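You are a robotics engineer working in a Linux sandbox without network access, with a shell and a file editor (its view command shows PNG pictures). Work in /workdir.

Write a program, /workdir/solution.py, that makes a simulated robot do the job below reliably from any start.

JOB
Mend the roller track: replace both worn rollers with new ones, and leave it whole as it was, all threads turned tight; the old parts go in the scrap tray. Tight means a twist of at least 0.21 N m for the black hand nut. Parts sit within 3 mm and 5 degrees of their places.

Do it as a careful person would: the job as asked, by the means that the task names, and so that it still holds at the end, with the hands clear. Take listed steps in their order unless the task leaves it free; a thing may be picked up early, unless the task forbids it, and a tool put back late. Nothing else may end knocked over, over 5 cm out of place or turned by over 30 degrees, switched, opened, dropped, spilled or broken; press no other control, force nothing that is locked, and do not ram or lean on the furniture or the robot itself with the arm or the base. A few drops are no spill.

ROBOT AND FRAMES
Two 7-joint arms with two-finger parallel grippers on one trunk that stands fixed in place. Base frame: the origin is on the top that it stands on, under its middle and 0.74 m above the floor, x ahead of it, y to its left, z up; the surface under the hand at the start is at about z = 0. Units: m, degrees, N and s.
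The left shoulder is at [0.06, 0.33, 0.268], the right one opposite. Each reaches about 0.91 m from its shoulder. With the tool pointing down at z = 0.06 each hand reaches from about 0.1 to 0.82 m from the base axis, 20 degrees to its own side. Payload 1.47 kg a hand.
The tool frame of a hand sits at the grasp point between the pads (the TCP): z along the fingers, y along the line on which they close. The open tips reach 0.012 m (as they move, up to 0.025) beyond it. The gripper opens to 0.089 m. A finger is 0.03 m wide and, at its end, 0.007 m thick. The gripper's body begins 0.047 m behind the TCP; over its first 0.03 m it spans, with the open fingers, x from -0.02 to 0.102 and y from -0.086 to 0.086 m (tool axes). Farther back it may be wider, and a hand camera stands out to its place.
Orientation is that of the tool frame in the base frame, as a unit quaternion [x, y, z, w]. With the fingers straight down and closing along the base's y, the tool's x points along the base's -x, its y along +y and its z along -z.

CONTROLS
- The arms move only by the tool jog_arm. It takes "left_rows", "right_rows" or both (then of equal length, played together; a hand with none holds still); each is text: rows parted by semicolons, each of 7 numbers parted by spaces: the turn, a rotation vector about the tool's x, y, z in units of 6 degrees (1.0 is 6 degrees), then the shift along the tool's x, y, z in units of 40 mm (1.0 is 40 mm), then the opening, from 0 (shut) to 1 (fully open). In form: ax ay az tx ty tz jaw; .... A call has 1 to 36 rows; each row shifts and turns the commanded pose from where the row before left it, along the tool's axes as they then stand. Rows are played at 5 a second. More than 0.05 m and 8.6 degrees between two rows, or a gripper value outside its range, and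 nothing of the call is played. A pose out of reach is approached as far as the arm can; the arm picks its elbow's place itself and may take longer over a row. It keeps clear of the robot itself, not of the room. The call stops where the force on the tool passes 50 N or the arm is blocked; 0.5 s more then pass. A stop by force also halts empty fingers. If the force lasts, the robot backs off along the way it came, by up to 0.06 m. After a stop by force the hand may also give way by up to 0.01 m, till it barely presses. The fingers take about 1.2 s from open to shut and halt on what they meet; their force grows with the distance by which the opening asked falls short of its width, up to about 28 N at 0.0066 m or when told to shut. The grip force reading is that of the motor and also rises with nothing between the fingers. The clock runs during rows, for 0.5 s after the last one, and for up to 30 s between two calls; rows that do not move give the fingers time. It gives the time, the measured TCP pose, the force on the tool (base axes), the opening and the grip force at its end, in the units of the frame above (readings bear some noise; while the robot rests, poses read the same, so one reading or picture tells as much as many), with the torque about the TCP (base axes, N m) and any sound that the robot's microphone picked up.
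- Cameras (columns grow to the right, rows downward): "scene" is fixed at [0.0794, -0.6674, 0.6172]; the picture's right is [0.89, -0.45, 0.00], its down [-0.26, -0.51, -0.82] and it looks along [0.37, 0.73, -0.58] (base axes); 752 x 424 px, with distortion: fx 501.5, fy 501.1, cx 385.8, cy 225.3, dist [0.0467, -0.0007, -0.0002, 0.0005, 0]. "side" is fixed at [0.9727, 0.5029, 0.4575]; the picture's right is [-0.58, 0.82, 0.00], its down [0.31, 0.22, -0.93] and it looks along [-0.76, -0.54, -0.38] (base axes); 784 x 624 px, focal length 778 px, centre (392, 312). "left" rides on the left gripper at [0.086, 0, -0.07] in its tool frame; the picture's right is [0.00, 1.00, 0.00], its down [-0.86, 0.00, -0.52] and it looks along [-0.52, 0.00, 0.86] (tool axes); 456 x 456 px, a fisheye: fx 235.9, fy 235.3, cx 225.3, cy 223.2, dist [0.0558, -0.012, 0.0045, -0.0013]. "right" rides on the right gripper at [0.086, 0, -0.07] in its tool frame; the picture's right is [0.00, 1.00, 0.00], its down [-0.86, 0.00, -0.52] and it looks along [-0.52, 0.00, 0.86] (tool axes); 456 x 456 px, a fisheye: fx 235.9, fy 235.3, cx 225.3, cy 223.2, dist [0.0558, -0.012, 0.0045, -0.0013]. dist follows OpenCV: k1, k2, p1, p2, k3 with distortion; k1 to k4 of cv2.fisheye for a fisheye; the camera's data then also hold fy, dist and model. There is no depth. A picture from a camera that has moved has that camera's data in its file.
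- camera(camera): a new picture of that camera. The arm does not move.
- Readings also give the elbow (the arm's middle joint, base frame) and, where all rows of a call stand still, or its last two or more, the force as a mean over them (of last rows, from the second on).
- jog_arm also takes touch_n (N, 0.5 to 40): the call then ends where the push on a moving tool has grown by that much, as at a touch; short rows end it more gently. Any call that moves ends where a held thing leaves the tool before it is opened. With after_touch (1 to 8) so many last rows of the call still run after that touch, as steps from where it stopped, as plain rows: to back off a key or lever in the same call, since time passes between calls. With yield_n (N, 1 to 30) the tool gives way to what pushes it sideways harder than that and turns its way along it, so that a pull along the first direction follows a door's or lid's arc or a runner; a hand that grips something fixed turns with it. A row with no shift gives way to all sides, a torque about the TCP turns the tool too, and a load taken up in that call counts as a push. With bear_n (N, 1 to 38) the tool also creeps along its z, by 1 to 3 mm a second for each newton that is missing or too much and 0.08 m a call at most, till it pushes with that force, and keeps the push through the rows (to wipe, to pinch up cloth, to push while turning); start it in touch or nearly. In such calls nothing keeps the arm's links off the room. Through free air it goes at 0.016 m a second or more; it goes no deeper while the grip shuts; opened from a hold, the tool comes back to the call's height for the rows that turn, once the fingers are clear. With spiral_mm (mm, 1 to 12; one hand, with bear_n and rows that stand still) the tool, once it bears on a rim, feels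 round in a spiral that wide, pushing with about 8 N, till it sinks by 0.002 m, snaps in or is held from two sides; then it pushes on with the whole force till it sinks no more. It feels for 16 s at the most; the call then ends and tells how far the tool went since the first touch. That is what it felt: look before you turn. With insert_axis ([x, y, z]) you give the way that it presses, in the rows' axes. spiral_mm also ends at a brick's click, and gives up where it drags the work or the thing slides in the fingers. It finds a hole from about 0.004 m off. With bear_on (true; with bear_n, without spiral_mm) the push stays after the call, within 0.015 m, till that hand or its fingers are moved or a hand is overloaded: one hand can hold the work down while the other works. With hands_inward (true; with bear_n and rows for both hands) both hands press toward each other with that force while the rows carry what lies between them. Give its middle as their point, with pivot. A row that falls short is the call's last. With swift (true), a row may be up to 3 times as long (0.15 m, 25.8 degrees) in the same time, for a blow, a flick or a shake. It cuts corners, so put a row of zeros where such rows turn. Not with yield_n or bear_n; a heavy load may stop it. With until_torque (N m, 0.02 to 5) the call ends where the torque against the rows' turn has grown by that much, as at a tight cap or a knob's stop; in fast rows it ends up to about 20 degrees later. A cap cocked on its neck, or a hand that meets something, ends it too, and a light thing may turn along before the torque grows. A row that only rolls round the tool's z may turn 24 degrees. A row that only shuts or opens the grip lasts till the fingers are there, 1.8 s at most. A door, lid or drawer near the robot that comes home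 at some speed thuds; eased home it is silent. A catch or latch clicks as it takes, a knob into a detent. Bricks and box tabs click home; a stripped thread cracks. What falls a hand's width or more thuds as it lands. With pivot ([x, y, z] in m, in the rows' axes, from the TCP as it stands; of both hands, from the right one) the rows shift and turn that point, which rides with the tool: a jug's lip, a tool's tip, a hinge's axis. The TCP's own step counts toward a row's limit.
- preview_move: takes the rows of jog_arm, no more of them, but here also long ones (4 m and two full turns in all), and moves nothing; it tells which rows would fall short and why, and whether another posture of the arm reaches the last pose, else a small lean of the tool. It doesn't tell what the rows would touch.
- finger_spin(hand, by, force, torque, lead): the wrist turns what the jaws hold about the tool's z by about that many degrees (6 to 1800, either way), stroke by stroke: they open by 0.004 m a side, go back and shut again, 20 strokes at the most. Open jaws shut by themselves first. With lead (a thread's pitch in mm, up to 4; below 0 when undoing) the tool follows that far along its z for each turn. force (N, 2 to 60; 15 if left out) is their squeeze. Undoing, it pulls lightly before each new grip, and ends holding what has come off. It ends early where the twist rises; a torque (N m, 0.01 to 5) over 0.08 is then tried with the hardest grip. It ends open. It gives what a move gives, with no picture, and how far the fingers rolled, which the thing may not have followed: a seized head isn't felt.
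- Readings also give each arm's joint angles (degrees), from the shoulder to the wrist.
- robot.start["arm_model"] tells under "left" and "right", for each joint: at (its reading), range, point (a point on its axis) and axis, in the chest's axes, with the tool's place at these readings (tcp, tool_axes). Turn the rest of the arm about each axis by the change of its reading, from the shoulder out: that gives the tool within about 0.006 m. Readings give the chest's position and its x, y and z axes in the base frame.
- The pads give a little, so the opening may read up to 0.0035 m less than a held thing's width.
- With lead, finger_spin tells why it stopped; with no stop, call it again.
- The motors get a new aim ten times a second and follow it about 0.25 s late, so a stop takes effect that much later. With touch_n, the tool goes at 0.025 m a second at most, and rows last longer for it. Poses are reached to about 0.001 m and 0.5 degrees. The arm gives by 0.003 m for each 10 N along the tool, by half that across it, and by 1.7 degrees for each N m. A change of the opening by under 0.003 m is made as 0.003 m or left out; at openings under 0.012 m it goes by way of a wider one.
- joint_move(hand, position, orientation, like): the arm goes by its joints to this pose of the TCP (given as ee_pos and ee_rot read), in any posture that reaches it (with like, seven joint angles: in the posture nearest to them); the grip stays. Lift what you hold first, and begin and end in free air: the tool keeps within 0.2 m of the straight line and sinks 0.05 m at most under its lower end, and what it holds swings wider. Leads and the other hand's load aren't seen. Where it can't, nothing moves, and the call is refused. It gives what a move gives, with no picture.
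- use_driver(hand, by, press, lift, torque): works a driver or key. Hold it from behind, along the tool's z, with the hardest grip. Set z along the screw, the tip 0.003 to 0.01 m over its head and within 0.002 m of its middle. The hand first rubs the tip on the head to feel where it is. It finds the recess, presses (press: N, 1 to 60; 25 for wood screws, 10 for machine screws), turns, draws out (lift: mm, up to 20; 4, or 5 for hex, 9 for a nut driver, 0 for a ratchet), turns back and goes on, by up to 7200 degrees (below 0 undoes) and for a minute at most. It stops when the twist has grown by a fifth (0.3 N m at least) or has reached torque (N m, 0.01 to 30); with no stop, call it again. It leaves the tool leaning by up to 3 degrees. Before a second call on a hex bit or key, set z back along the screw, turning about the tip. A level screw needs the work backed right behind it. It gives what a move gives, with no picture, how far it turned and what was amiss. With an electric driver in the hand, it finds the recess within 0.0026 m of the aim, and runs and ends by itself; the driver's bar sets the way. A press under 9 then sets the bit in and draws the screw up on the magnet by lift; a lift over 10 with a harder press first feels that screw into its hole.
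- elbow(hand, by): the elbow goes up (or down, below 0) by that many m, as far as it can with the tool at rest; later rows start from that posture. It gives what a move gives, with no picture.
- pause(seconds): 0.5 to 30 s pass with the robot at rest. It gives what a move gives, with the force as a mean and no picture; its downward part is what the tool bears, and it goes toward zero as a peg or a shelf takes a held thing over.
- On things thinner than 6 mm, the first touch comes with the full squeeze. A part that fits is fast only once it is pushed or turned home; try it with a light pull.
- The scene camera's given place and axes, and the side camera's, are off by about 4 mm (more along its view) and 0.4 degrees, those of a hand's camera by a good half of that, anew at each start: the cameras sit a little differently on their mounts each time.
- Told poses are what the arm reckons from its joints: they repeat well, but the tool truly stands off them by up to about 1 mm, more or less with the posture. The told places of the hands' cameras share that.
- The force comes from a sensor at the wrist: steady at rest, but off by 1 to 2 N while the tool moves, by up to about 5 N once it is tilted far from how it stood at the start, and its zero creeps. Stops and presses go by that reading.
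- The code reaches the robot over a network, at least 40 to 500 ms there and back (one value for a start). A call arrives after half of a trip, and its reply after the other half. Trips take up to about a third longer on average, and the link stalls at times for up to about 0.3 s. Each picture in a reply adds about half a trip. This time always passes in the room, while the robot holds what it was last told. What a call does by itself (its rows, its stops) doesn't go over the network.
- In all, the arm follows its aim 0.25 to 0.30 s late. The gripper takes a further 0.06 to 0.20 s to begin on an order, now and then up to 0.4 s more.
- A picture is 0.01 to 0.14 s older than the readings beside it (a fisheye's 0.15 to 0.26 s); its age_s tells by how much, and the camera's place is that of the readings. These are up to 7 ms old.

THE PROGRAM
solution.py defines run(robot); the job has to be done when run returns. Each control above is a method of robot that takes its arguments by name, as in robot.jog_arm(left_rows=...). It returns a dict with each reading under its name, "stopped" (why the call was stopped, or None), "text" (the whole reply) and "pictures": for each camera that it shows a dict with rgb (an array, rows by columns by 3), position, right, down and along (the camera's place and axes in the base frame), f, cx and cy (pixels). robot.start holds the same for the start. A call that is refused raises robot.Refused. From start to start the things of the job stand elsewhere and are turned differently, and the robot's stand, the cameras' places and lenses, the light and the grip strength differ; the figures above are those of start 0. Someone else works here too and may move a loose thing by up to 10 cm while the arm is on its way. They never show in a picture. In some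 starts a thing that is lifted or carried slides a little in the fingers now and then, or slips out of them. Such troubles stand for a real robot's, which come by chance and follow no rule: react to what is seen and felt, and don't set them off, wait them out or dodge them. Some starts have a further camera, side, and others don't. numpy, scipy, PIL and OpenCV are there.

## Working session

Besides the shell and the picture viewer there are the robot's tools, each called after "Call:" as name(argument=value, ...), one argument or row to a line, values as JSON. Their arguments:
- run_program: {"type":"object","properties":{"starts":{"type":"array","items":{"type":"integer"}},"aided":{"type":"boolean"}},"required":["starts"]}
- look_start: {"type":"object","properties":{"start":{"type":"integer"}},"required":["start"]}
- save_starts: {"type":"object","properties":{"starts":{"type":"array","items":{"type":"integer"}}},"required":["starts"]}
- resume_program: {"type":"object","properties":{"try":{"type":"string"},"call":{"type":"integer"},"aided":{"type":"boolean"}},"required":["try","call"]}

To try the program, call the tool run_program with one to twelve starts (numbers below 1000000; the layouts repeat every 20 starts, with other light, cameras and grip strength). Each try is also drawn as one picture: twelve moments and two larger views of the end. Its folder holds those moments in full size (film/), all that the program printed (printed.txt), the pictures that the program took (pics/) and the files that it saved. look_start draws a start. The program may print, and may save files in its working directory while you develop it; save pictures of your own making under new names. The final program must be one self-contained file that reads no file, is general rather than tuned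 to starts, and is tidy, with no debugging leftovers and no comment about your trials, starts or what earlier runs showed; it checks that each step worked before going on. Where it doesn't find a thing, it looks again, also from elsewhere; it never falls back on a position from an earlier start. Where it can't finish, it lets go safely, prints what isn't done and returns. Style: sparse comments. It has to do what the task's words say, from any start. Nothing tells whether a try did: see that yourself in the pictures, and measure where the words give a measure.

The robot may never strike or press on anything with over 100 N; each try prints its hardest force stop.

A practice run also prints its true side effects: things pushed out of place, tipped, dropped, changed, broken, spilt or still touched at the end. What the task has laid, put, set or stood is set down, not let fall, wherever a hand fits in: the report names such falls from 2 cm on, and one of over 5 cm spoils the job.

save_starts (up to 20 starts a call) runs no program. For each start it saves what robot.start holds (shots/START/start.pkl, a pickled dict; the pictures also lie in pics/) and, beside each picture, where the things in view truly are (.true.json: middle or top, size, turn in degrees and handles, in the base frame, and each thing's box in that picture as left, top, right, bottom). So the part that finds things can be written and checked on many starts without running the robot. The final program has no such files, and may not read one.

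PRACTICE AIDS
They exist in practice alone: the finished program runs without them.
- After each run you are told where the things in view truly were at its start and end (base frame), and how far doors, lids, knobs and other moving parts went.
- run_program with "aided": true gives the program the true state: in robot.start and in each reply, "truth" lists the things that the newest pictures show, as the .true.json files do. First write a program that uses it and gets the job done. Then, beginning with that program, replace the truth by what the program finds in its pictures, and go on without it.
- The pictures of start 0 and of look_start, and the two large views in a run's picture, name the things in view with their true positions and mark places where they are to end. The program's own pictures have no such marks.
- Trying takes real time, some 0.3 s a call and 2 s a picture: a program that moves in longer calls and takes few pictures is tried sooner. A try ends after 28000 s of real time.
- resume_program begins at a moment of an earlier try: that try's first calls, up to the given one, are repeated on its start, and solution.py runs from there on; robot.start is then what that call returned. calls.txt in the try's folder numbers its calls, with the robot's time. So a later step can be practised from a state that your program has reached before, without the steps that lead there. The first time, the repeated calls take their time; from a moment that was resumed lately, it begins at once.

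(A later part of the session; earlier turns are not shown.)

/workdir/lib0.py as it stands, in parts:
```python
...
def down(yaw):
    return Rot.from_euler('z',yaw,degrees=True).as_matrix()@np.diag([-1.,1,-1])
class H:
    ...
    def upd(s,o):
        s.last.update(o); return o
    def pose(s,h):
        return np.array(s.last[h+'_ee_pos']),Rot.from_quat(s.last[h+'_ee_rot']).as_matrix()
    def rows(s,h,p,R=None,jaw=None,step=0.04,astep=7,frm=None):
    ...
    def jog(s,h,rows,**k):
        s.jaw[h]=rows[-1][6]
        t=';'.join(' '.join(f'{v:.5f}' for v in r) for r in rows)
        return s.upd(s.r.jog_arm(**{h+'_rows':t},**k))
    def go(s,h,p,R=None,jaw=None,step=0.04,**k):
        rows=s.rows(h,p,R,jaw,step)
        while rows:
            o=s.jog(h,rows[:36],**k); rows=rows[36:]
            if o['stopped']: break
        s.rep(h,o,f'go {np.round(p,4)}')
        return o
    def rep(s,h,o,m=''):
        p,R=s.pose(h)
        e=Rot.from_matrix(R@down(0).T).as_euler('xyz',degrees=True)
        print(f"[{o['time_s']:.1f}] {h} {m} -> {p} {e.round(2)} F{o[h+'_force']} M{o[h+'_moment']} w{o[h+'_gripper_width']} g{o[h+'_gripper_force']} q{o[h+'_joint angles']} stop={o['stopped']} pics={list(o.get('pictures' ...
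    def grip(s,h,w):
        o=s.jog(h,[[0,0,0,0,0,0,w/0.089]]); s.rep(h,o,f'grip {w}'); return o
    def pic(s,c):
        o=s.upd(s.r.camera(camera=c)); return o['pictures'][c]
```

```bash
cd /workdir; ls -R runs/002_start4 | head -80; grep -v '^\(left\|right\)_\|^chest\|^time_s' runs/002_start4/printed.txt | cut -c1-330; head -20 runs/002_start4/calls.txt | cut -c1-200
```

```text
runs/002_start4:
calls.txt
film
film.png
pics
printed.txt
solution.py

runs/002_start4/film:
00_0s.png
01_6s.png
02_14s.png
03_23s.png
04_29s.png
05_35s.png
06_43s.png
07_50s.png
08_56s.png
09_63s.png
10_70s.png
11_73s.png

runs/002_start4/pics:
000_left.json
000_left.png
000_right.json
000_right.png
000_scene.json
000_scene.png
000_side.json
000_side.png
005_left.json
005_left.png
007_left.json
007_left.png
009_left.json
009_left.png
014_left.json
014_left.png
018_left.json
018_left.png
023_left.json
023_left.png
029_left.json
029_left.png
035_left.json
035_left.png
041_left.json
041_left.png
047_left.json
047_left.png
053_left.json
053_left.png
[2.8] right go [ 0.3  -0.35  0.3 ] -> [ 0.3005 -0.3494  0.3002] [0.23 0.   0.  ] F[-0.3, -0.2, -0.1] M[0.03, -0.03, 0.0] w0.0888 g0.1 q[44.2, -58.8, -29.3, 142.0, -24.7, 92.8, -153.4] stop=None pics=[]
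right joints allow a turn about the tool's z of: [360.0, -90.0]
[4.8] left go [0.49 0.05 0.25] -> [0.4901 0.0502 0.2494] [0.11 0.11 0.  ] F[0.1, 0.0, 0.1] M[0.0, 0.03, -0.01] w0.0888 g0.1 q[76.8, 10.9, -47.3, 104.0, 8.5, 68.9, -153.1] stop=None pics=[]
[5.9] left go [0.49 0.05 0.25] -> [0.4902 0.0501 0.2507] [0. 0. 0.] F[-0.2, 0.1, -0.2] M[-0.02, -0.03, 0.0] w0.0888 g0.0 q[76.7, 10.8, -47.3, 104.0, 8.4, 68.9, -153.1] stop=None pics=[]
taken
[7.8] left go [0.49 0.05 0.15] -> [0.4904 0.0501 0.1497] [0.11 0.11 0.  ] F[-0.1, 0.0, 0.2] M[0.02, -0.01, 0.01] w0.0888 g0.1 q[75.4, 18.4, -45.8, 113.5, 16.0, 54.6, -158.3] stop=None pics=[]
[9.4] left go [0.43 0.05 0.15] -> [0.4292 0.05   0.1497] [ 0.   -0.23  0.  ] F[0.0, 0.1, 0.4] M[-0.01, -0.01, 0.0] w0.0888 g0.1 q[82.8, 6.1, -46.4, 125.6, 5.6, 50.1, -147.0] stop=None pics=[]
every row is in reach
left hand would fall short: row 13 (row 13: joint 7 at its end (1 is at the shoulder); short by 0.0 m and 7.0 degrees; another posture of the arm reaches the last pose)
[13.8] left go [0.43 0.05 0.15] -> [0.4303 0.0502 0.1495] [-8.000e-02  2.400e-01  8.992e+01] F[0.0, -0.1, 0.0] M[0.02, 0.0, 0.0] w0.0888 g0.1 q[93.4, 8.1, -57.7, 125.3, 9.1, 50.4, -59.9] stop=None pics=[]
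[17.7] left go [0.43 0.05 0.15] -> [0.4303 0.0499 0.1497] [-0.23  0.23  0.11] F[0.3, -0.2, -0.2] M[0.04, 0.04, 0.0] w0.0888 g0.0 q[80.3, 6.3, -44.2, 125.1, 6.1, 50.6, -147.4] stop=None pics=[]
[23.1] left go [0.43 0.05 0.15] -> [0.4306 0.05   0.1494] [ 1.600e-01 -1.000e-02 -8.351e+01] F[-0.3, 0.3, 0.3] M[-0.02, -0.04, 0.0] w0.0888 g0.0 q[-26.4, 104.1, 117.8, 118.1, -90.4, 120.9, -175.5] stop=None pics=[]
[26.8] left go [0.43 0.05 0.15] -> [0.4304 0.0497 0.1505] [0.34 0.11 0.11] F[-0.2, 0.1, 0.0] M[-0.01, -0.03, 0.0] w0.0888 g0.0 q[-29.9, 95.5, 112.5, 117.7, -84.2, 112.8, -92.1] stop=None pics=[]
[28.6] left go [0.27 0.05 0.15] -> [0.2695 0.051  0.1502] [ 0.11 -0.23  0.11] F[-0.4, 0.0, -0.3] M[0.02, -0.03, 0.01] w0.0888 g0.0 q[-30.5, 97.7, 115.2, 140.3, -75.2, 112.0, -69.0] stop=None pics=[]
[29.6] left grip 0.089 -> [0.2698 0.0509 0.1507] [ 0.11 -0.11  0.11] F[0.0, 0.0, 0.0] M[0.0, 0.02, 0.0] w0.0888 g0.2 q[-30.5, 97.6, 115.2, 140.1, -75.1, 112.1, -69.1] stop=None pics=[]
[31.5] left go [0.27 0.05 0.04] -> [0.2706 0.0495 0.0391] [ 0.   -0.23 -0.34] F[-0.1, -0.1, 0.1] M[0.01, -0.01, 0.0] w0.0888 g0.1 q[-38.1, 96.4, 94.5, 146.0, -90.1, 97.9, -72.7] stop=None pics=[]
[35.3] left go [0.27 0.05 0.  ] -> [0.2699 0.0491 0.0127] [-0.34  0.23  0.23] F[-0.2, -0.2, 0.7] M[0.03, -0.04, 0.0] w0.0888 g0.0 q[-39.0, 96.7, 89.4, 146.2, -94.1, 94.9, -72.8] stop=stopped in row 15 (left hand): the force on the tool changed by as much as was asked; the commanded pose now lies on the row's line, as far along a
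[36.4] left go [0.27 0.05 0.04] -> [0.2698 0.0504 0.04  ] [ 0.23 -0.11 -0.34] F[-0.2, -0.2, 0.1] M[0.03, -0.03, 0.0] w0.0888 g0.1 q[-38.1, 94.9, 94.4, 146.0, -89.1, 96.8, -72.7] stop=None pics=[]
[38.0] left grip 0.06 -> [0.2702 0.0505 0.04  ] [ 0.23 -0.11 -0.34] F[-0.3, 0.1, -0.2] M[-0.01, -0.04, 0.0] w0.0599 g0.0 q[-38.1, 94.9, 94.4, 145.9, -89.1, 96.8, -72.7] stop=None pics=[]
[39.5] left go [0.27 0.05 0.04] -> [0.2698 0.0492 0.0398] [-0.23 -0.34  0.23] F[0.0, 0.0, -0.2] M[0.0, 0.01, 0.0] w0.0599 g0.1 q[-38.3, 95.0, 94.3, 146.2, -89.5, 96.5, -72.1] stop=None pics=[]
[42.7] left go [0.27 0.05 0.  ] -> [0.2701 0.0492 0.0212] [0.12 0.46 0.23] F[-0.5, 0.3, 0.9] M[0.0, -0.03, -0.01] w0.0599 g0.1 q[-38.5, 95.9, 91.0, 145.8, -92.1, 95.4, -72.6] stop=stopped in row 12 (left hand): the force on the tool changed by as much as was asked; the commanded pose now lies on the row's line, as far along as t
[43.7] left go [0.27 0.05 0.04] -> [0.2697 0.0509 0.0399] [-0.23 -0.23 -0.23] F[0.0, -0.1, -0.4] M[0.02, 0.0, 0.0] w0.0599 g0.0 q[-38.7, 94.8, 94.3, 146.5, -89.4, 96.3, -72.7] stop=None pics=[]
[45.2] left grip 0.045 -> [0.2698 0.0507 0.0397] [-0.23 -0.23 -0.23] F[-0.1, 0.1, -0.4] M[0.0, -0.02, 0.0] w0.0448 g0.1 q[-38.7, 94.8, 94.2, 146.4, -89.4, 96.3, -72.7] stop=None pics=[]
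[46.6] left go [0.27 0.05 0.04] -> [0.2699 0.0496 0.0406] [ 0.34 -0.    0.23] F[0.0, 0.1, -0.1] M[-0.01, 0.0, 0.0] w0.0448 g0.1 q[-38.0, 94.6, 94.5, 145.8, -88.8, 96.6, -72.1] stop=None pics=[]
[49.6] left go [0.27 0.05 0.  ] -> [0.2695 0.0495 0.0235] [ 0.23 -0.    0.23] F[-0.2, -0.1, 1.0] M[-0.02, 0.01, 0.0] w0.0448 g0.2 q[-38.3, 95.1, 91.4, 146.0, -91.6, 95.2, -72.3] stop=stopped in row 11 (left hand): the force on the tool changed by as much as was asked; the commanded pose now lies on the row's line, as far along a
[50.6] left go [0.27 0.05 0.04] -> [0.2701 0.0507 0.0401] [-0.34 -0.23 -0.34] F[-0.1, 0.0, -0.1] M[-0.01, -0.02, -0.01] w0.0448 g0.0 q[-38.7, 94.3, 94.2, 146.4, -89.2, 95.7, -72.8] stop=None pics=[]
[52.1] left grip 0.032 -> [0.2703 0.0506 0.04  ] [-0.23 -0.23 -0.34] F[-0.2, -0.1, -0.1] M[0.0, -0.03, -0.01] w0.0319 g0.1 q[-38.7, 94.3, 94.2, 146.3, -89.2, 95.7, -72.8] stop=None pics=[]
[53.6] left go [0.27 0.05 0.04] -> [0.2705 0.0497 0.04  ] [0.   0.46 0.11] F[-0.1, -0.4, -0.1] M[0.05, -0.01, 0.0] w0.0319 g0.1 q[-38.3, 94.3, 94.2, 145.7, -88.5, 95.9, -72.6] stop=None pics=[]
[56.4] left go [0.27 0.05 0.  ] -> [0.2703 0.0497 0.0251] [-0.23 -0.23  0.12] F[0.1, -0.2, 0.4] M[0.01, -0.01, 0.0] w0.0319 g0.0 q[-38.7, 95.0, 91.5, 146.3, -91.7, 94.9, -72.5] stop=stopped in row 10 (left hand): the force on the tool changed by as much as was asked; the commanded pose now lies on the row's line, as far along as
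[57.4] left go [0.27 0.05 0.04] -> [0.2697 0.0498 0.0393] [ 0.34  0.12 -0.46] F[0.0, 0.0, -0.2] M[0.0, -0.01, 0.0] w0.0319 g0.1 q[-38.1, 94.1, 94.2, 145.8, -88.7, 96.0, -72.7] stop=None pics=[]
[58.9] left grip 0.018 -> [0.2698 0.0497 0.0393] [ 0.34  0.12 -0.46] F[-0.1, -0.3, -0.2] M[0.04, -0.01, -0.01] w0.0179 g0.1 q[-38.0, 94.1, 94.2, 145.8, -88.7, 96.0, -72.7] stop=None pics=[]
[60.4] left go [0.27 0.05 0.04] -> [0.2699 0.0498 0.0406] [-0.23  0.34  0.34] F[0.0, -0.3, 0.0] M[0.05, 0.01, 0.0] w0.0179 g0.1 q[-38.7, 94.3, 94.2, 146.1, -88.7, 95.5, -72.4] stop=None pics=[]
[63.1] left go [0.27 0.05 0.  ] -> [0.2703 0.0497 0.0254] [-0.11 -0.11  0.34] F[-0.1, -0.2, 0.7] M[0.04, 0.0, 0.0] w0.0179 g0.0 q[-38.7, 94.1, 91.5, 146.2, -91.2, 94.2, -72.3] stop=stopped in row 10 (left hand): the force on the tool changed by as much as was asked; the commanded pose now lies on the row's line, as far along as 
[64.2] left go [0.27 0.05 0.04] -> [0.2697 0.0504 0.0403] [-0.11 -0.23 -0.23] F[0.1, -0.1, 0.1] M[0.01, 0.02, 0.0] w0.0179 g0.0 q[-38.6, 93.3, 94.1, 146.3, -88.6, 94.9, -72.6] stop=None pics=[]
[65.6] left grip 0 -> [0.2697 0.0503 0.0402] [-0.11 -0.23 -0.23] F[0.1, 0.0, -0.1] M[0.01, 0.02, 0.0] w0.0 g22.4 q[-38.6, 93.3, 94.1, 146.3, -88.6, 94.9, -72.6] stop=None pics=[]
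[67.1] left go [0.27 0.05 0.04] -> [0.2698 0.0502 0.0402] [ 0.23  0.46 -0.23] F[-0.1, -0.2, 0.1] M[0.04, -0.01, 0.0] w0.0 g22.4 q[-38.3, 93.3, 94.1, 145.7, -88.0, 95.1, -72.9] stop=None pics=[]
[70.0] left go [0.27 0.05 0.  ] -> [0.2697 0.0501 0.0244] [ 0.46 -0.    0.34] F[-0.5, 0.2, 0.6] M[0.01, -0.03, 0.0] w0.0 g22.8 q[-38.3, 93.1, 91.2, 146.0, -90.6, 93.6, -72.1] stop=stopped in row 10 (left hand): the force on the tool changed by as much as was asked; the commanded pose now lies on the row's line, as far along as t
[71.0] left go [0.27 0.05 0.04] -> [0.2702 0.0506 0.0398] [-0.34  0.34 -0.23] F[-0.3, 0.1, 0.0] M[0.0, -0.03, 0.0] w0.0 g22.9 q[-39.0, 92.7, 93.8, 146.2, -88.2, 93.9, -73.0] stop=None pics=[]
[72.8] left go [0.27 0.05 0.2 ] -> [0.2693 0.05   0.2004] [ 0.   -0.23 -0.23] F[-0.1, -0.1, -0.2] M[0.02, -0.02, 0.0] w0.0 g22.5 q[-32.8, 84.5, 119.6, 136.1, -64.3, 105.8, -71.8] stop=None pics=[]
54.26795434951782
1 2.8 s jog_arm
2 4.8 s jog_arm
3 5.9 s jog_arm
4 6.2 s camera
5 7.8 s jog_arm
6 8.1 s camera
7 9.4 s jog_arm
8 9.7 s camera
9 10.1 s preview_move
10 10.4 s preview_move
11 13.8 s jog_arm
12 14.1 s camera
13 17.7 s jog_arm
14 23.1 s jog_arm
15 23.4 s camera
16 26.8 s jog_arm
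17 28.6 s jog_arm
18 29.6 s jog_arm
19 29.9 s camera
20 31.5 s jog_arm
```

```bash
cd /workdir; cat > mont.py <<'E'
import sys
from PIL import Image, ImageDraw
def mont(files,out,cols=3,scale=1.0,crop=None):
    ims=[]
    for f in files:
        im=Image.open(f).convert('RGB')
        if crop: im=im.crop(crop)
        im=im.resize((int(im.size[0]*scale),int(im.size[1]*scale)),Image.LANCZOS)
        ImageDraw.Draw(im).text((3,3),'/'.join(f.split('/')[-3:]).replace('/pics',''),fill=(0,255,0)); ims.append(im)
    w,h=max(i.size[0] for i in ims),max(i.size[1] for i in ims)
    cols=min(cols,len(ims)); rows=(len(ims)+cols-1)//cols
    M=Image.new('RGB',(w*cols,h*rows))
    for k,im in enumerate(ims): M.paste(im,((k%cols)*w,(k//cols)*h))
    M.save(out)
if __name__=='__main__':
    out,cols,scale=sys.argv[1],int(sys.argv[2]),float(sys.argv[3]); fs=sys.argv[4:]; crop=None
    if ',' in fs[0]: crop=tuple(map(int,fs[0].split(','))); fs=fs[1:]
    mont(fs,out,cols,scale,crop)
E
R=runs/002_start4/pics; python3 mont.py my/a.png 2 1.7 $R/005_left.png $R/007_left.png $R/009_left.png $R/014_left.png; head -22 runs/002_start4/printed.txt | tail -21
```

```text
time_s: 2.8
left_ee_pos: [0.4417, 0.2452, 0.3094]
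left_ee_rot: [0.0, 1.0, 0.0, 0.0]
left_force: [-0.2, -0.1, 0.1]
left_moment: [0.01, -0.03, 0.0]
left_gripper_width: 0.0888
left_gripper_force: 0.1
left_joint angles: [69.7, -27.0, -46.3, 120.3, -19.5, 79.8, -149.7]
left_elbow: [0.0608, 0.4379, 0.546]
right_ee_pos: [0.3005, -0.3494, 0.3002]
right_ee_rot: [0.0, 1.0, 0.002, 0.0]
right_force: [-0.3, -0.2, -0.1]
right_moment: [0.03, -0.03, 0.0]
right_gripper_width: 0.0888
right_gripper_force: 0.1
right_joint angles: [44.2, -58.8, -29.3, 142.0, -24.7, 92.8, -153.4]
right_elbow: [-0.0852, -0.5069, 0.459]
right joints allow a turn about the tool's z of: [360.0, -90.0]
chest position: [0.0, -0.0, 0.268]
chest axes: [[1.0, 0.0, 0.0], [0.0, 1.0, 0.0], [0.0, 0.0, 1.0]] ['stopped', 'text', 'time_s', 'left_ee_pos', 'left_ee_rot', 'left_force', 'left_moment', 'left_gripper_width', 'left_gripper_force', 'left_joint angles', 'left_elbow', 'right_ee_pos', 'right_ee_rot', 'right_force', 'right_moment', 'right_gripper_width', 'right_gripper_force', 'right_joint angles', 'right_elbow', "right joints allow a turn about the tool's z of", 'chest position', 'chest axes', 'truth', 'pictures']
[4.8] left go [0.49 0.05 0.25] -> [0.4901 0.0502 0.2494] [0.11 0.11 0.  ] F[0.1, 0.0, 0.1] M[0.0, 0.03, -0.01] w0.0888 g0.1 q[76.8, 10.9, -47.3, 104.0, 8.5, 68.9, -153.1] stop=None pics=[]
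```

View /workdir/my/a.png

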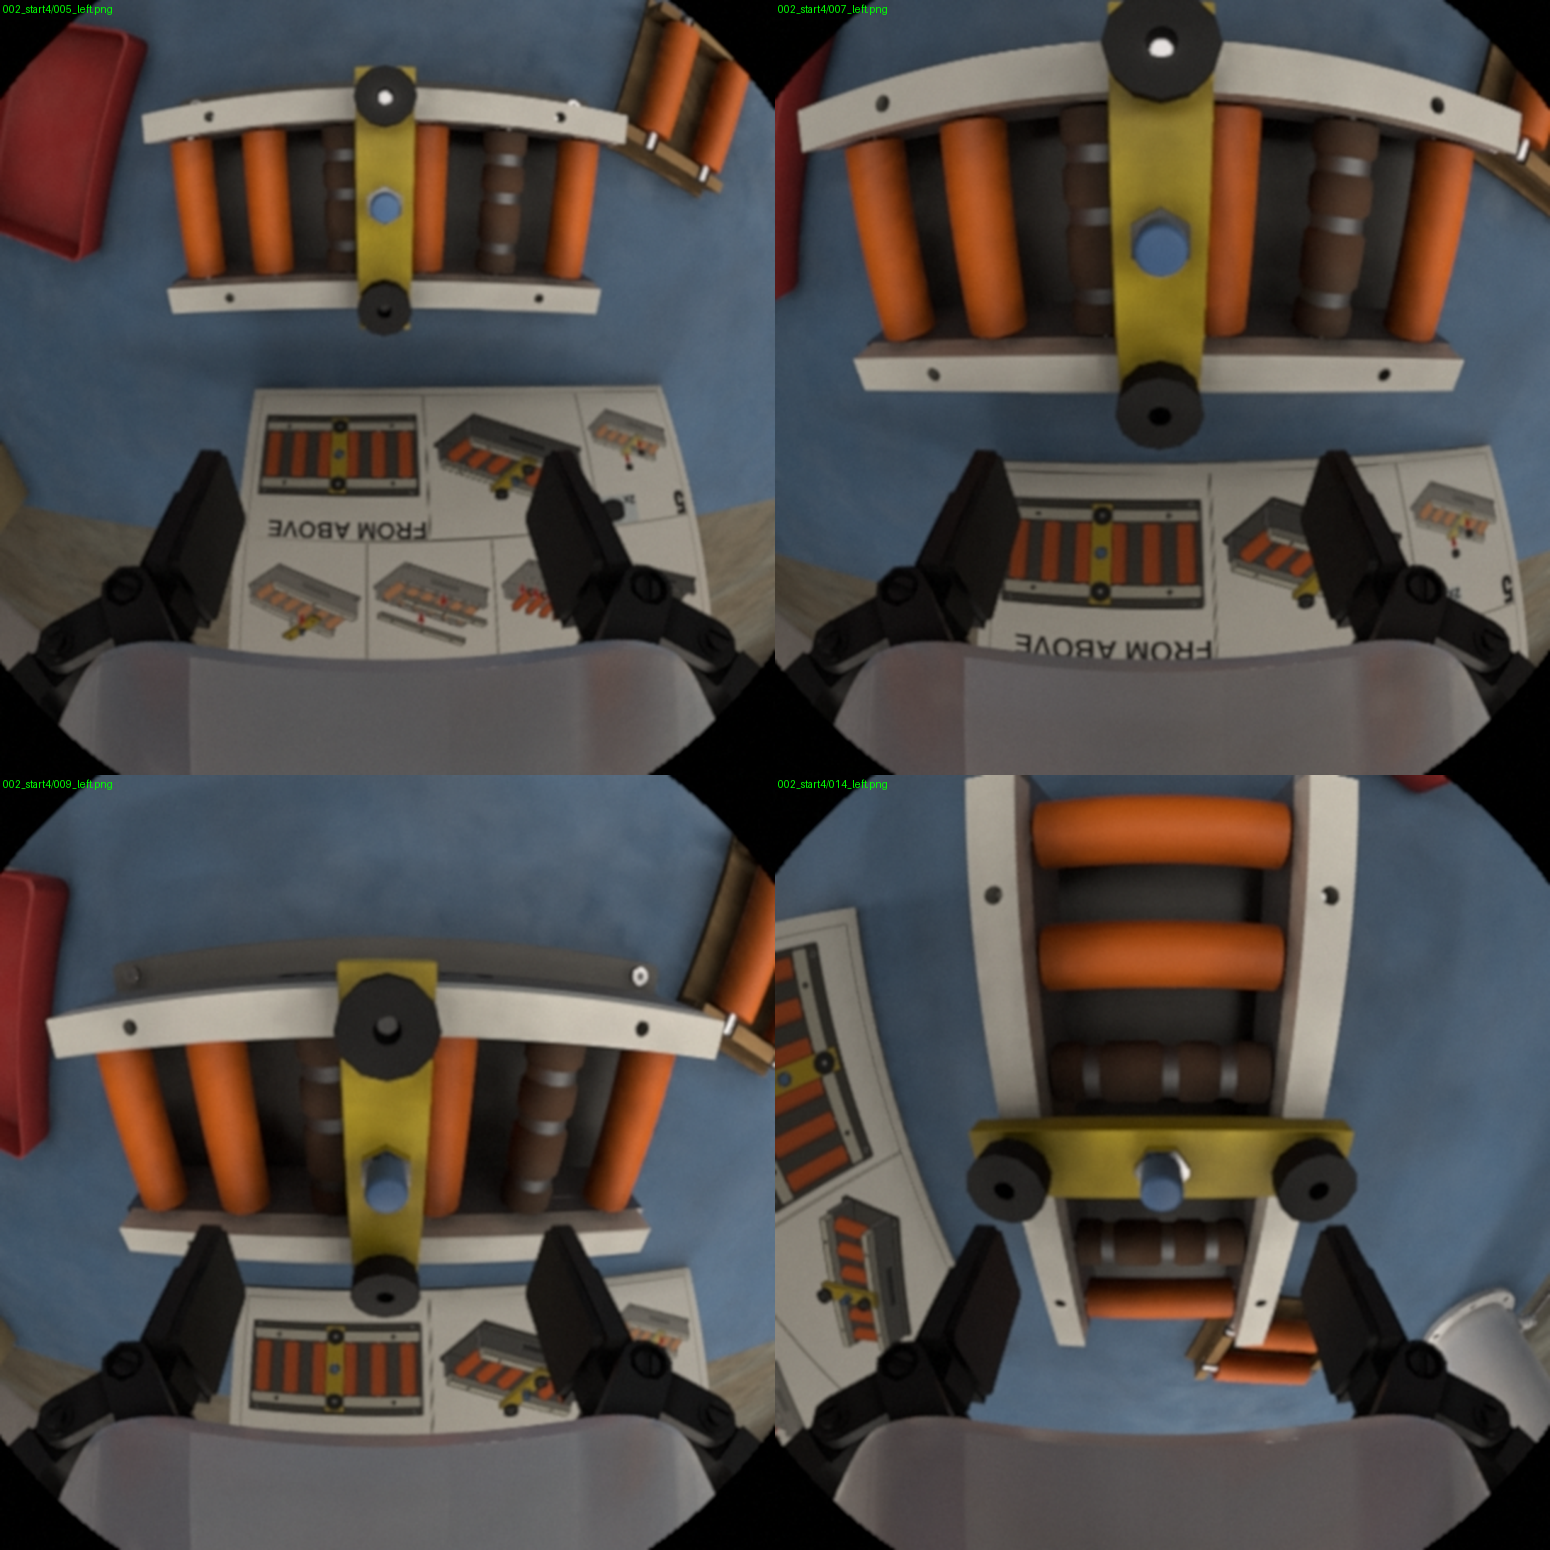

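```bash
cd /workdir; cat lib0.py > solution.py; cat >> solution.py <<'E'
def txt(o): print('   TEXT:',[l for l in o['text'].split('\n') if not l.startswith(('left_','right_','chest','time_s'))])
def run(robot):
    h=H(robot)
    T=robot.start['truth']; 
    T=T['things'] if isinstance(T,dict) else T
    c=np.array([t['centre'] for t in T if t['name']=='yellow sensor bridge'][0]); c[2]=0
    t0=time.time()
    o=h.go('right',[0.3,-0.35,0.3],down(0))
    n=c+[-0.059,0,0]
    o=h.go('left',n+[0,0,0.16],down(45)); 
    for d in (0,0,0.0002,0.0002,0.0002,0.0002,0.0002,0.0002,0.0002,0,-0.0002,-0.0002,-0.0002,-0.0002,-0.0002,-0.0002,-0.0002,-0.0002,-0.0002,-0.0002):
        o=h.jog('left',[[0,0,0,d/0.04,0,0,1.0]]); h.rep('left',o,f'dx {d}')
    o=h.go('left',n+[0,0,0.16],down(45),jaw=0.05/0.089); 
    o=h.go('left',n+[0,0,0.1135],down(45)); h.pic('left')
    h.grip('left',0.0); h.pic('left')
    for k in range(5):
        o=h.upd(robot.finger_spin(hand='left',by=-720,lead=-1.25,force=28,torque=0.6)); h.rep('left',o,'spin'); txt(o); h.pic('left')
        print([t for t in h.last['truth'] if 'nut' in t['name']])
        if o['left_gripper_width']<0.034: break
    print(time.time()-t0)
E
```

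```text
(no output)
```

Call:
run_program(
  starts=[4],
  aided=true,
)

```text
start 4: the program ran to its end; ended at 214 s after 33 calls; force stops 0; side effects: rt nut0 is still touched; picture: runs/003_start4/film.png
truly, at the start (base frame, m): orange roller middle [0.43, 0.18, 0.046], turned -90.0 degrees; orange roller middle [0.331, 0.323, 0.025], turned -104.0 degrees; orange roller middle [0.43, 0.076, 0.046], turned -90.0 degrees; orange roller middle [0.316, 0.265, 0.025], turned -104.0 degrees; orange roller middle [0.43, -0.028, 0.046], turned -90.0 degrees; orange roller middle [0.43, -0.08, 0.046], turned -90.0 degrees; white guide rail middle [0.371, 0.05, 0.064], turned -90.0 degrees; white guide rail middle [0.489, 0.05, 0.064], turned -90.0 degrees; yellow sensor bridge middle [0.43, 0.05, 0.089], turned -90.0 degrees; black hand nut middle [0.371, 0.05, 0.094], turned -90.0 degrees; black hand nut middle [0.489, 0.05, 0.094], turned -90.0 degrees; worn roller middle [0.43, 0.128, 0.046], turned -90.0 degrees; worn roller middle [0.43, 0.024, 0.046], turned -90.0 degrees; scrap top [0.345, -0.236, 0.004], turned -114.0 degrees; roller cradle middle [0.324, 0.294, 0.014], turned -104.0 degrees; scrap tray middle [0.345, -0.236, 0.018], turned -114.0 degrees
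truly, at the end (base frame, m): orange roller middle [0.43, 0.18, 0.046], turned -90.0 degrees; orange roller middle [0.331, 0.323, 0.025], turned -104.0 degrees; orange roller middle [0.43, 0.076, 0.046], turned -90.0 degrees; orange roller middle [0.316, 0.265, 0.025], turned -104.0 degrees; orange roller middle [0.43, -0.028, 0.046], turned -90.0 degrees; orange roller middle [0.43, -0.08, 0.046], turned -90.0 degrees; white guide rail middle [0.371, 0.05, 0.064], turned -90.0 degrees; white guide rail middle [0.489, 0.05, 0.064], turned -90.0 degrees; yellow sensor bridge middle [0.43, 0.05, 0.089], turned -90.0 degrees; black hand nut middle [0.371, 0.05, 0.106], turned -89.0 degrees; black hand nut middle [0.489, 0.05, 0.094], turned -90.0 degrees; worn roller middle [0.43, 0.128, 0.046], turned -90.0 degrees; worn roller middle [0.43, 0.024, 0.046], turned -90.0 degrees; scrap top [0.345, -0.236, 0.004], turned -114.0 degrees; roller cradle middle [0.324, 0.294, 0.014], turned -104.0 degrees; scrap tray middle [0.345, -0.236, 0.018], turned -114.0 degrees
 stop=None pics=[]
[25.3] left dx -0.0002 -> [0.3712 0.0504 0.1598] [4.000e-02 1.100e-01 4.467e+01] F[-0.1, 0.0, 0.1] M[0.0, -0.01, 0.0] w0.0888 g0.1 q[72.4, -5.3, -30.1, 134.0, -3.3, 50.7, -90.8] stop=None pics=[]
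[26.9] left go [0.371 0.05  0.16 ] -> [0.3712 0.0504 0.1597] [ 0.15  0.06 45.18] F[-0.1, 0.2, 0.2] M[-0.02, -0.02, 0.0] w0.0501 g0.1 q[72.4, -5.3, -30.1, 134.0, -3.3, 50.7, -90.3] stop=None pics=[]
[28.2] left go [0.371  0.05   0.1135] -> [0.3716 0.0506 0.1135] [ 0.12 -0.3  45.28] F[-0.4, 0.0, 0.0] M[0.01, -0.05, 0.0] w0.0501 g0.1 q[71.8, 0.4, -29.8, 137.1, -0.2, 42.6, -92.6] stop=None pics=[]
[30.4] left grip 0.0 -> [0.3714 0.0505 0.1138] [ 2.000e-02 -2.600e-01  4.518e+01] F[-0.4, 0.1, 0.4] M[0.05, 0.01, 0.01] w0.0319 g28.1 q[71.9, 0.3, -29.8, 137.2, -0.2, 42.6, -92.6] stop=None pics=[]
[85.0] left spin -> [0.3712 0.0499 0.1172] [  -0.87    0.6  -135.23] F[-0.2, -0.1, 0.1] M[0.02, -0.03, 0.0] w0.0479 g0.0 q[39.7, 0.5, 2.5, 136.2, -1.0, 44.2, 87.8] stop=None pics=[]
   TEXT: ['fingers rolled: -720.0', 'strokes: 5']
[{'name': 'black hand nut', 'centre': [0.371, 0.05, 0.096], 'size': [0.032, 0.032, 0.018], 'yaw': -91.0, 'tilt': 0, 'foot_top_z': [0.087, 0.105]}, {'name': 'black hand nut', 'centre': [0.489, 0.05, 0.094], 'size': [0.032, 0.032, 0.018], 'yaw': -90.0, 'tilt': 0, 'foot_top_z': [0.085, 0.103]}]
[150.6] left spin -> [0.3713 0.0497 0.1196] [  -1.27    0.53 -134.98] F[0.1, 0.1, 0.0] M[0.0, 0.01, 0.0] w0.0479 g0.1 q[27.2, 0.4, 15.0, 135.6, -1.0, 45.2, 87.9] stop=None pics=[]
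   TEXT: ['fingers rolled: -720.0', 'strokes: 5']
[{'name': 'black hand nut', 'centre': [0.371, 0.05, 0.099], 'size': [0.032, 0.032, 0.018], 'yaw': -90.0, 'tilt': 0, 'foot_top_z': [0.09, 0.108]}, {'name': 'black hand nut', 'centre': [0.489, 0.05, 0.094], 'size': [0.032, 0.032, 0.018], 'yaw': -90.0, 'tilt': 0, 'foot_top_z': [0.085, 0.103]}]
[213.8] left spin -> [0.371  0.0497 0.1278] [  -1.66    0.19 -134.93] F[0.1, 0.0, -0.4] M[0.02, 0.02, 0.0] w0.0319 g27.6 q[22.8, -0.2, 19.4, 134.7, -0.2, 47.2, 87.4] stop=it has come off its thread and is still held pics=[]
   TEXT: ['fingers rolled: -720.0', 'strokes: 5', 'stopped: it has come off its thread and is still held']
[{'name': 'black hand nut', 'centre': [0.371, 0.05, 0.106], 'size': [0.032, 0.032, 0.018], 'yaw': -89.0, 'tilt': 1, 'foot_top_z': [0.097, 0.115]}, {'name': 'black hand nut', 'centre': [0.489, 0.05, 0.094], 'size': [0.032, 0.032, 0.018], 'yaw': -90.0, 'tilt': 0, 'foot_top_z': [0.085, 0.103]}]
180.18191146850586
```

```bash
cd /workdir; head -26 runs/003_start4/printed.txt | cut -c1-130; R=runs/003_start4/pics; ls $R/*.png; python3 mont.py my/a.png 3 1.3 $(ls $R/*left.png | tail -5)
```

```text
[2.1] right go [ 0.3  -0.35  0.3 ] -> [ 0.2998 -0.3501  0.3001] [0. 0. 0.] F[0.1, 0.2, 0.1] M[-0.03, 0.04, 0.0] w0.0888 g0.0 q[44.
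[4.5] left go [0.371 0.05  0.16 ] -> [0.371  0.0504 0.1593] [2.600e-01 2.000e-02 4.477e+01] F[-0.1, 0.0, 0.2] M[0.0, -0.02, 0.01] 
[5.5] left dx 0 -> [0.3711 0.0504 0.1598] [4.000e-02 1.100e-01 4.467e+01] F[-0.2, 0.1, 0.2] M[-0.01, -0.03, 0.0] w0.0888 g0.1 q[72
[6.6] left dx 0 -> [0.3711 0.0505 0.1598] [4.000e-02 1.100e-01 4.467e+01] F[-0.1, 0.0, 0.1] M[0.0, -0.01, 0.0] w0.0888 g0.2 q[72.4
[7.6] left dx 0.0002 -> [0.3711 0.0505 0.1598] [4.000e-02 1.100e-01 4.467e+01] F[0.0, 0.0, 0.2] M[-0.01, 0.0, 0.0] w0.0888 g0.0 q[
[8.7] left dx 0.0002 -> [0.3711 0.0504 0.1598] [4.000e-02 1.100e-01 4.467e+01] F[-0.1, 0.1, 0.2] M[-0.02, -0.02, 0.01] w0.0888 g0.
[9.7] left dx 0.0002 -> [0.3701 0.0501 0.1599] [4.000e-02 1.100e-01 4.467e+01] F[0.0, 0.3, 0.2] M[-0.04, 0.0, 0.01] w0.0888 g0.1 q
[10.7] left dx 0.0002 -> [0.3702 0.0501 0.1599] [4.000e-02 1.100e-01 4.467e+01] F[-0.1, 0.3, 0.0] M[-0.05, -0.02, 0.01] w0.0888 g0
[11.8] left dx 0.0002 -> [0.3702 0.0501 0.1599] [4.000e-02 1.100e-01 4.467e+01] F[0.0, 0.2, 0.2] M[-0.02, -0.01, 0.0] w0.0888 g0.1
[12.8] left dx 0.0002 -> [0.3702 0.0501 0.1599] [4.000e-02 1.100e-01 4.467e+01] F[-0.1, 0.2, 0.1] M[-0.02, -0.01, 0.01] w0.0888 g0
[13.8] left dx 0.0002 -> [0.3702 0.0501 0.1599] [4.000e-02 1.100e-01 4.467e+01] F[0.0, 0.2, 0.3] M[-0.02, 0.0, 0.01] w0.0888 g0.0 
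[14.9] left dx 0 -> [0.3702 0.0501 0.1599] [4.000e-02 1.100e-01 4.467e+01] F[-0.2, 0.1, 0.2] M[-0.02, -0.03, 0.01] w0.0888 g0.0 q[
[15.9] left dx -0.0002 -> [0.3702 0.0501 0.1599] [4.000e-02 1.100e-01 4.467e+01] F[0.1, 0.4, 0.4] M[-0.05, 0.01, 0.01] w0.0888 g0.
[17.0] left dx -0.0002 -> [0.3702 0.0501 0.1599] [4.000e-02 1.100e-01 4.467e+01] F[-0.1, 0.2, 0.3] M[-0.03, -0.02, 0.01] w0.0888 g
[18.0] left dx -0.0002 -> [0.3702 0.0501 0.1599] [4.000e-02 1.100e-01 4.467e+01] F[-0.2, 0.2, 0.2] M[-0.03, -0.03, 0.01] w0.0888 g
[19.0] left dx -0.0002 -> [0.3702 0.0501 0.1599] [4.000e-02 1.100e-01 4.467e+01] F[-0.2, 0.1, 0.4] M[-0.01, -0.02, 0.01] w0.0888 g
[20.1] left dx -0.0002 -> [0.3702 0.0501 0.1599] [4.000e-02 1.100e-01 4.467e+01] F[0.0, 0.3, 0.1] M[-0.03, 0.0, 0.01] w0.0888 g0.2
[21.1] left dx -0.0002 -> [0.3713 0.0504 0.1598] [4.000e-02 1.100e-01 4.467e+01] F[0.0, 0.1, 0.3] M[-0.02, 0.01, 0.0] w0.0888 g0.0
[22.2] left dx -0.0002 -> [0.3712 0.0504 0.1598] [4.000e-02 1.100e-01 4.467e+01] F[0.0, 0.2, 0.1] M[-0.03, 0.0, 0.0] w0.0888 g0.0 
[23.2] left dx -0.0002 -> [0.3712 0.0504 0.1598] [4.000e-02 1.100e-01 4.467e+01] F[-0.1, 0.1, 0.3] M[-0.02, -0.01, 0.0] w0.0888 g0
[24.2] left dx -0.0002 -> [0.3712 0.0504 0.1598] [4.000e-02 1.100e-01 4.467e+01] F[-0.1, 0.1, 0.2] M[-0.01, -0.01, 0.0] w0.0888 g0
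[25.3] left dx -0.0002 -> [0.3712 0.0504 0.1598] [4.000e-02 1.100e-01 4.467e+01] F[-0.1, 0.0, 0.1] M[0.0, -0.01, 0.0] w0.0888 g0.1
[26.9] left go [0.371 0.05  0.16 ] -> [0.3712 0.0504 0.1597] [ 0.15  0.06 45.18] F[-0.1, 0.2, 0.2] M[-0.02, -0.02, 0.0] w0.0501 g0
[28.2] left go [0.371  0.05   0.1135] -> [0.3716 0.0506 0.1135] [ 0.12 -0.3  45.28] F[-0.4, 0.0, 0.0] M[0.01, -0.05, 0.0] w0.0501 
[30.4] left grip 0.0 -> [0.3714 0.0505 0.1138] [ 2.000e-02 -2.600e-01  4.518e+01] F[-0.4, 0.1, 0.4] M[0.05, 0.01, 0.01] w0.0319 g2
[85.0] left spin -> [0.3712 0.0499 0.1172] [  -0.87    0.6  -135.23] F[-0.2, -0.1, 0.1] M[0.02, -0.03, 0.0] w0.0479 g0.0 q[39.7, 0
runs/003_start4/pics/000_left.png
runs/003_start4/pics/000_right.png
runs/003_start4/pics/000_scene.png
runs/003_start4/pics/000_side.png
runs/003_start4/pics/030_left.png
runs/003_start4/pics/032_left.png
runs/003_start4/pics/035_left.png
runs/003_start4/pics/038_left.png
runs/003_start4/pics/041_left.png
```

View /workdir/my/a.png

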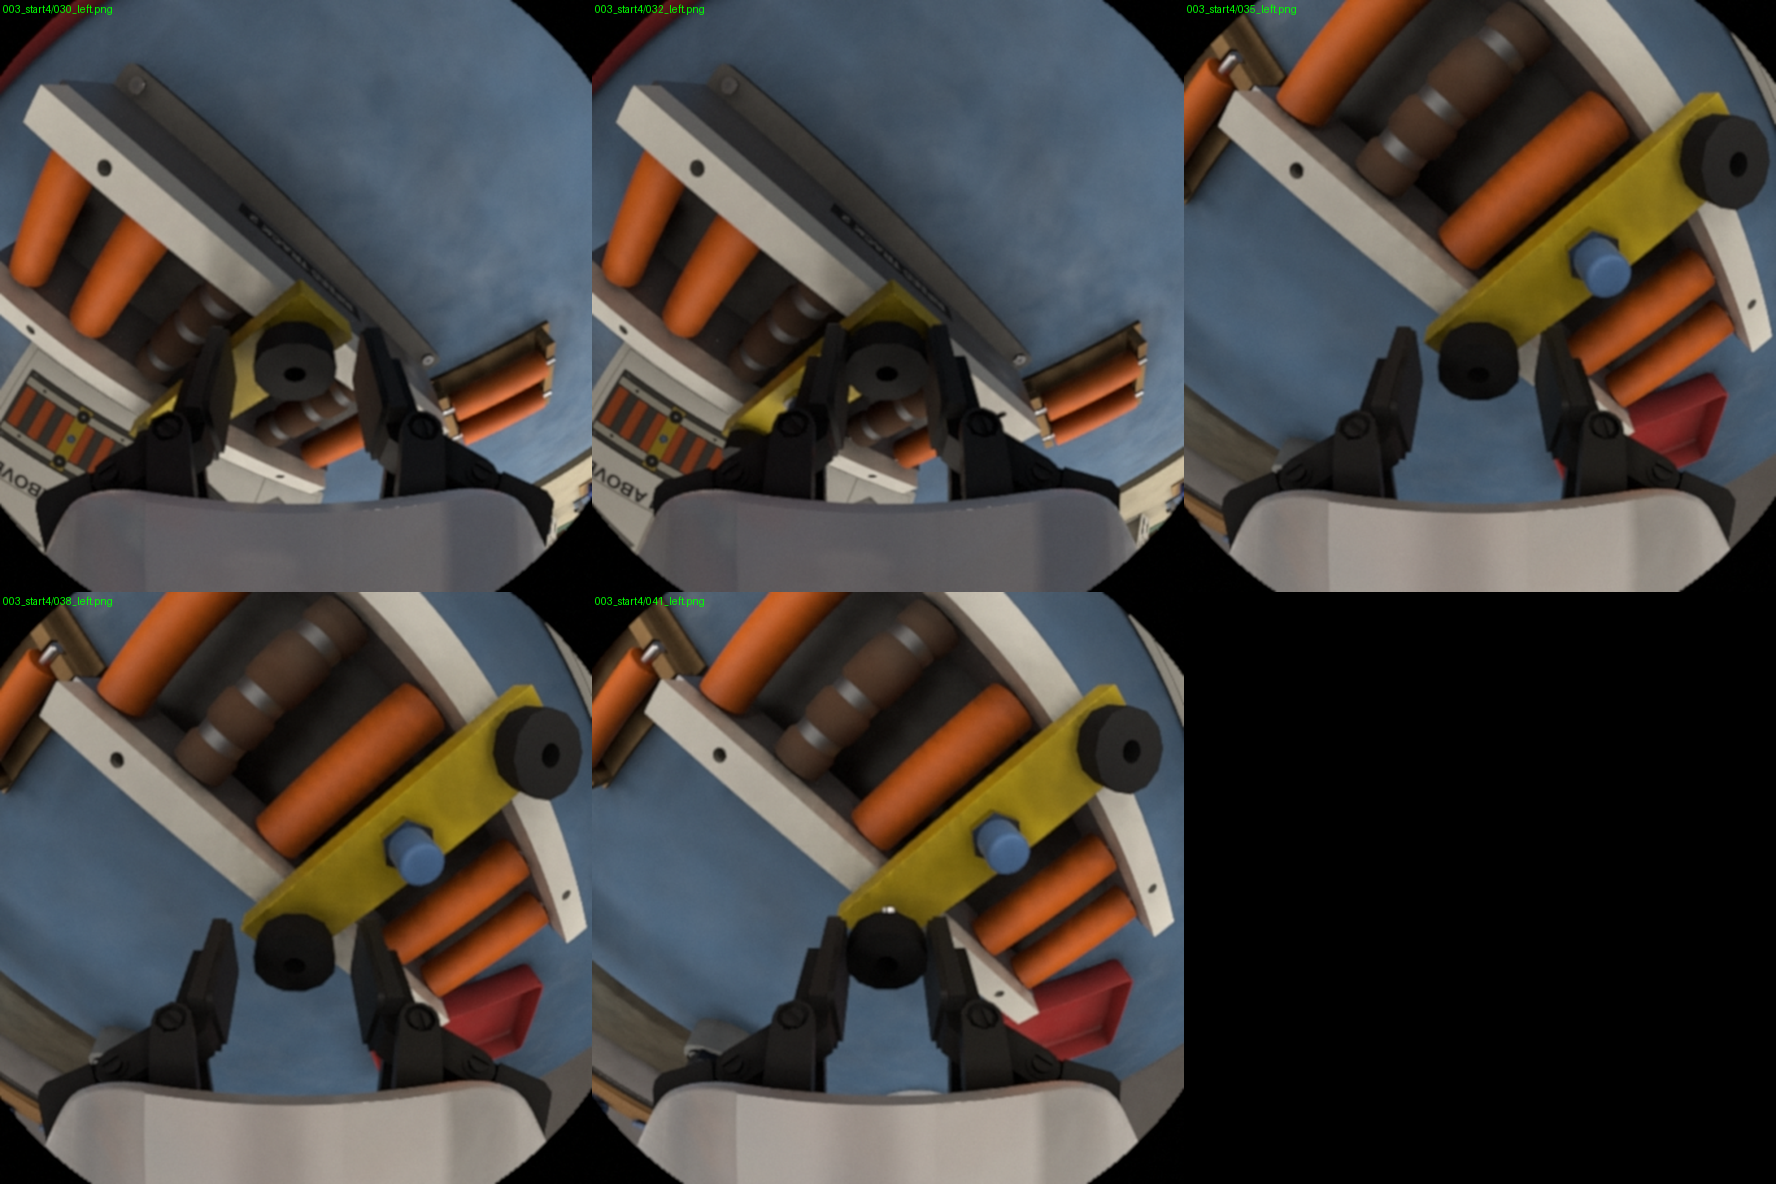

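```bash
cd /workdir; head -24 runs/003_start4/printed.txt | sed 's/F\[.*q\[/ q[/' | cut -c1-170; cat runs/003_start4/pics/030_left.json; echo; tail -8 runs/003_start4/calls.txt
```

```text
[2.1] right go [ 0.3  -0.35  0.3 ] -> [ 0.2998 -0.3501  0.3001] [0. 0. 0.]  q[44.1, -58.9, -29.2, 142.0, -24.8, 93.0, -153.4] stop=None pics=[]
[4.5] left go [0.371 0.05  0.16 ] -> [0.371  0.0504 0.1593] [2.600e-01 2.000e-02 4.477e+01]  q[72.4, -5.2, -30.1, 134.0, -3.3, 50.7, -90.7] stop=None pics=[]
[5.5] left dx 0 -> [0.3711 0.0504 0.1598] [4.000e-02 1.100e-01 4.467e+01]  q[72.4, -5.3, -30.1, 134.0, -3.3, 50.7, -90.8] stop=None pics=[]
[6.6] left dx 0 -> [0.3711 0.0505 0.1598] [4.000e-02 1.100e-01 4.467e+01]  q[72.4, -5.3, -30.1, 134.0, -3.3, 50.7, -90.8] stop=None pics=[]
[7.6] left dx 0.0002 -> [0.3711 0.0505 0.1598] [4.000e-02 1.100e-01 4.467e+01]  q[72.4, -5.3, -30.1, 134.0, -3.3, 50.7, -90.8] stop=None pics=[]
[8.7] left dx 0.0002 -> [0.3711 0.0504 0.1598] [4.000e-02 1.100e-01 4.467e+01]  q[72.4, -5.3, -30.1, 134.0, -3.3, 50.7, -90.8] stop=None pics=[]
[9.7] left dx 0.0002 -> [0.3701 0.0501 0.1599] [4.000e-02 1.100e-01 4.467e+01]  q[72.5, -5.4, -30.0, 134.1, -3.4, 50.7, -90.6] stop=None pics=[]
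[10.7] left dx 0.0002 -> [0.3702 0.0501 0.1599] [4.000e-02 1.100e-01 4.467e+01]  q[72.5, -5.4, -30.0, 134.1, -3.4, 50.7, -90.6] stop=None pics=[]
[11.8] left dx 0.0002 -> [0.3702 0.0501 0.1599] [4.000e-02 1.100e-01 4.467e+01]  q[72.5, -5.4, -30.0, 134.1, -3.4, 50.7, -90.6] stop=None pics=[]
[12.8] left dx 0.0002 -> [0.3702 0.0501 0.1599] [4.000e-02 1.100e-01 4.467e+01]  q[72.5, -5.4, -30.0, 134.1, -3.4, 50.7, -90.6] stop=None pics=[]
[13.8] left dx 0.0002 -> [0.3702 0.0501 0.1599] [4.000e-02 1.100e-01 4.467e+01]  q[72.5, -5.4, -30.0, 134.1, -3.4, 50.7, -90.6] stop=None pics=[]
[14.9] left dx 0 -> [0.3702 0.0501 0.1599] [4.000e-02 1.100e-01 4.467e+01]  q[72.5, -5.4, -30.0, 134.1, -3.4, 50.7, -90.6] stop=None pics=[]
[15.9] left dx -0.0002 -> [0.3702 0.0501 0.1599] [4.000e-02 1.100e-01 4.467e+01]  q[72.5, -5.4, -30.0, 134.1, -3.4, 50.7, -90.6] stop=None pics=[]
[17.0] left dx -0.0002 -> [0.3702 0.0501 0.1599] [4.000e-02 1.100e-01 4.467e+01]  q[72.5, -5.4, -30.0, 134.1, -3.4, 50.7, -90.6] stop=None pics=[]
[18.0] left dx -0.0002 -> [0.3702 0.0501 0.1599] [4.000e-02 1.100e-01 4.467e+01]  q[72.5, -5.4, -30.0, 134.1, -3.4, 50.7, -90.6] stop=None pics=[]
[19.0] left dx -0.0002 -> [0.3702 0.0501 0.1599] [4.000e-02 1.100e-01 4.467e+01]  q[72.5, -5.4, -30.0, 134.1, -3.4, 50.7, -90.6] stop=None pics=[]
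[20.1] left dx -0.0002 -> [0.3702 0.0501 0.1599] [4.000e-02 1.100e-01 4.467e+01]  q[72.5, -5.4, -30.0, 134.1, -3.4, 50.7, -90.6] stop=None pics=[]
[21.1] left dx -0.0002 -> [0.3713 0.0504 0.1598] [4.000e-02 1.100e-01 4.467e+01]  q[72.4, -5.3, -30.1, 134.0, -3.3, 50.7, -90.8] stop=None pics=[]
[22.2] left dx -0.0002 -> [0.3712 0.0504 0.1598] [4.000e-02 1.100e-01 4.467e+01]  q[72.4, -5.3, -30.1, 134.0, -3.3, 50.7, -90.8] stop=None pics=[]
[23.2] left dx -0.0002 -> [0.3712 0.0504 0.1598] [4.000e-02 1.100e-01 4.467e+01]  q[72.4, -5.3, -30.1, 134.0, -3.3, 50.7, -90.8] stop=None pics=[]
[24.2] left dx -0.0002 -> [0.3712 0.0504 0.1598] [4.000e-02 1.100e-01 4.467e+01]  q[72.4, -5.3, -30.1, 134.0, -3.3, 50.7, -90.8] stop=None pics=[]
[25.3] left dx -0.0002 -> [0.3712 0.0504 0.1598] [4.000e-02 1.100e-01 4.467e+01]  q[72.4, -5.3, -30.1, 134.0, -3.3, 50.7, -90.8] stop=None pics=[]
[26.9] left go [0.371 0.05  0.16 ] -> [0.3712 0.0504 0.1597] [ 0.15  0.06 45.18]  q[72.4, -5.3, -30.1, 134.0, -3.3, 50.7, -90.3] stop=None pics=[]
[28.2] left go [0.371  0.05   0.1135] -> [0.3716 0.0506 0.1135] [ 0.12 -0.3  45.28]  q[71.8, 0.4, -29.8, 137.1, -0.2, 42.6, -92.6] stop=None pics=[]
{"position": [0.3113, -0.0101, 0.1843], "right": [-0.7089, 0.7053, -0.0009], "down": [0.6014, 0.6053, 0.5216], "along": [0.3684, 0.3693, -0.8533], "f": 235.9, "cx": 225.3, "cy": 223.2, "fy": 235.3, "dist": [0.0558, -0.012, 0.0045, -0.0013], "model": "fisheye", "age_s": 0.222}
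26 30.4 s jog_arm
27 30.6 s camera
28 85.0 s finger_spin
29 85.3 s camera
30 150.6 s finger_spin
31 150.9 s camera
32 213.8 s finger_spin
33 214.0 s camera
```

```bash
cd /workdir; cat lib0.py > solution.py; cat >> solution.py <<'E'
def run(robot):
    h=H(robot)
    t0=time.time()
    print('wall',t0)
    p0,R0=h.pose('left'); cmd=[p0,R0]
    def to(p,R,m):
        o=h.jog('left',h.rows('left',p,R,frm=tuple(cmd))); cmd[:]=[np.array(p),R]
        q,Q=h.pose('left')
        print(m,'cmd',np.round(np.array(p)*1000,2),Rot.from_matrix(R@down(0).T).as_euler('xyz',degrees=True).round(2),'got',np.round(q*1000,2),Rot.from_matrix(Q@down(0).T).as_euler('xyz',degrees=True).round(2),o['left_joint angles'])
    np.set_printoptions(suppress=True)
    b=np.array([0.35,0.15,0.2])
    to(b,down(0),'start')
    for ax in range(3):
        for k in list(range(1,11))+[8,6,4,2,0]:
            to(b+np.eye(3)[ax]*k*0.0003,down(0),f'ax{ax}')
    for k in list(range(1,11))+[8,6,4,2,0]:
        to(b,down(k*0.15),'yaw')
    for k in range(8):
        to(b+[0,0,0.02],down(0),'up')
        to(b+[0.0002*k,0,0],down(0.1*k),'back')
    print('wall',time.time(),time.time()-t0)
E
```

```text
(no output)
```

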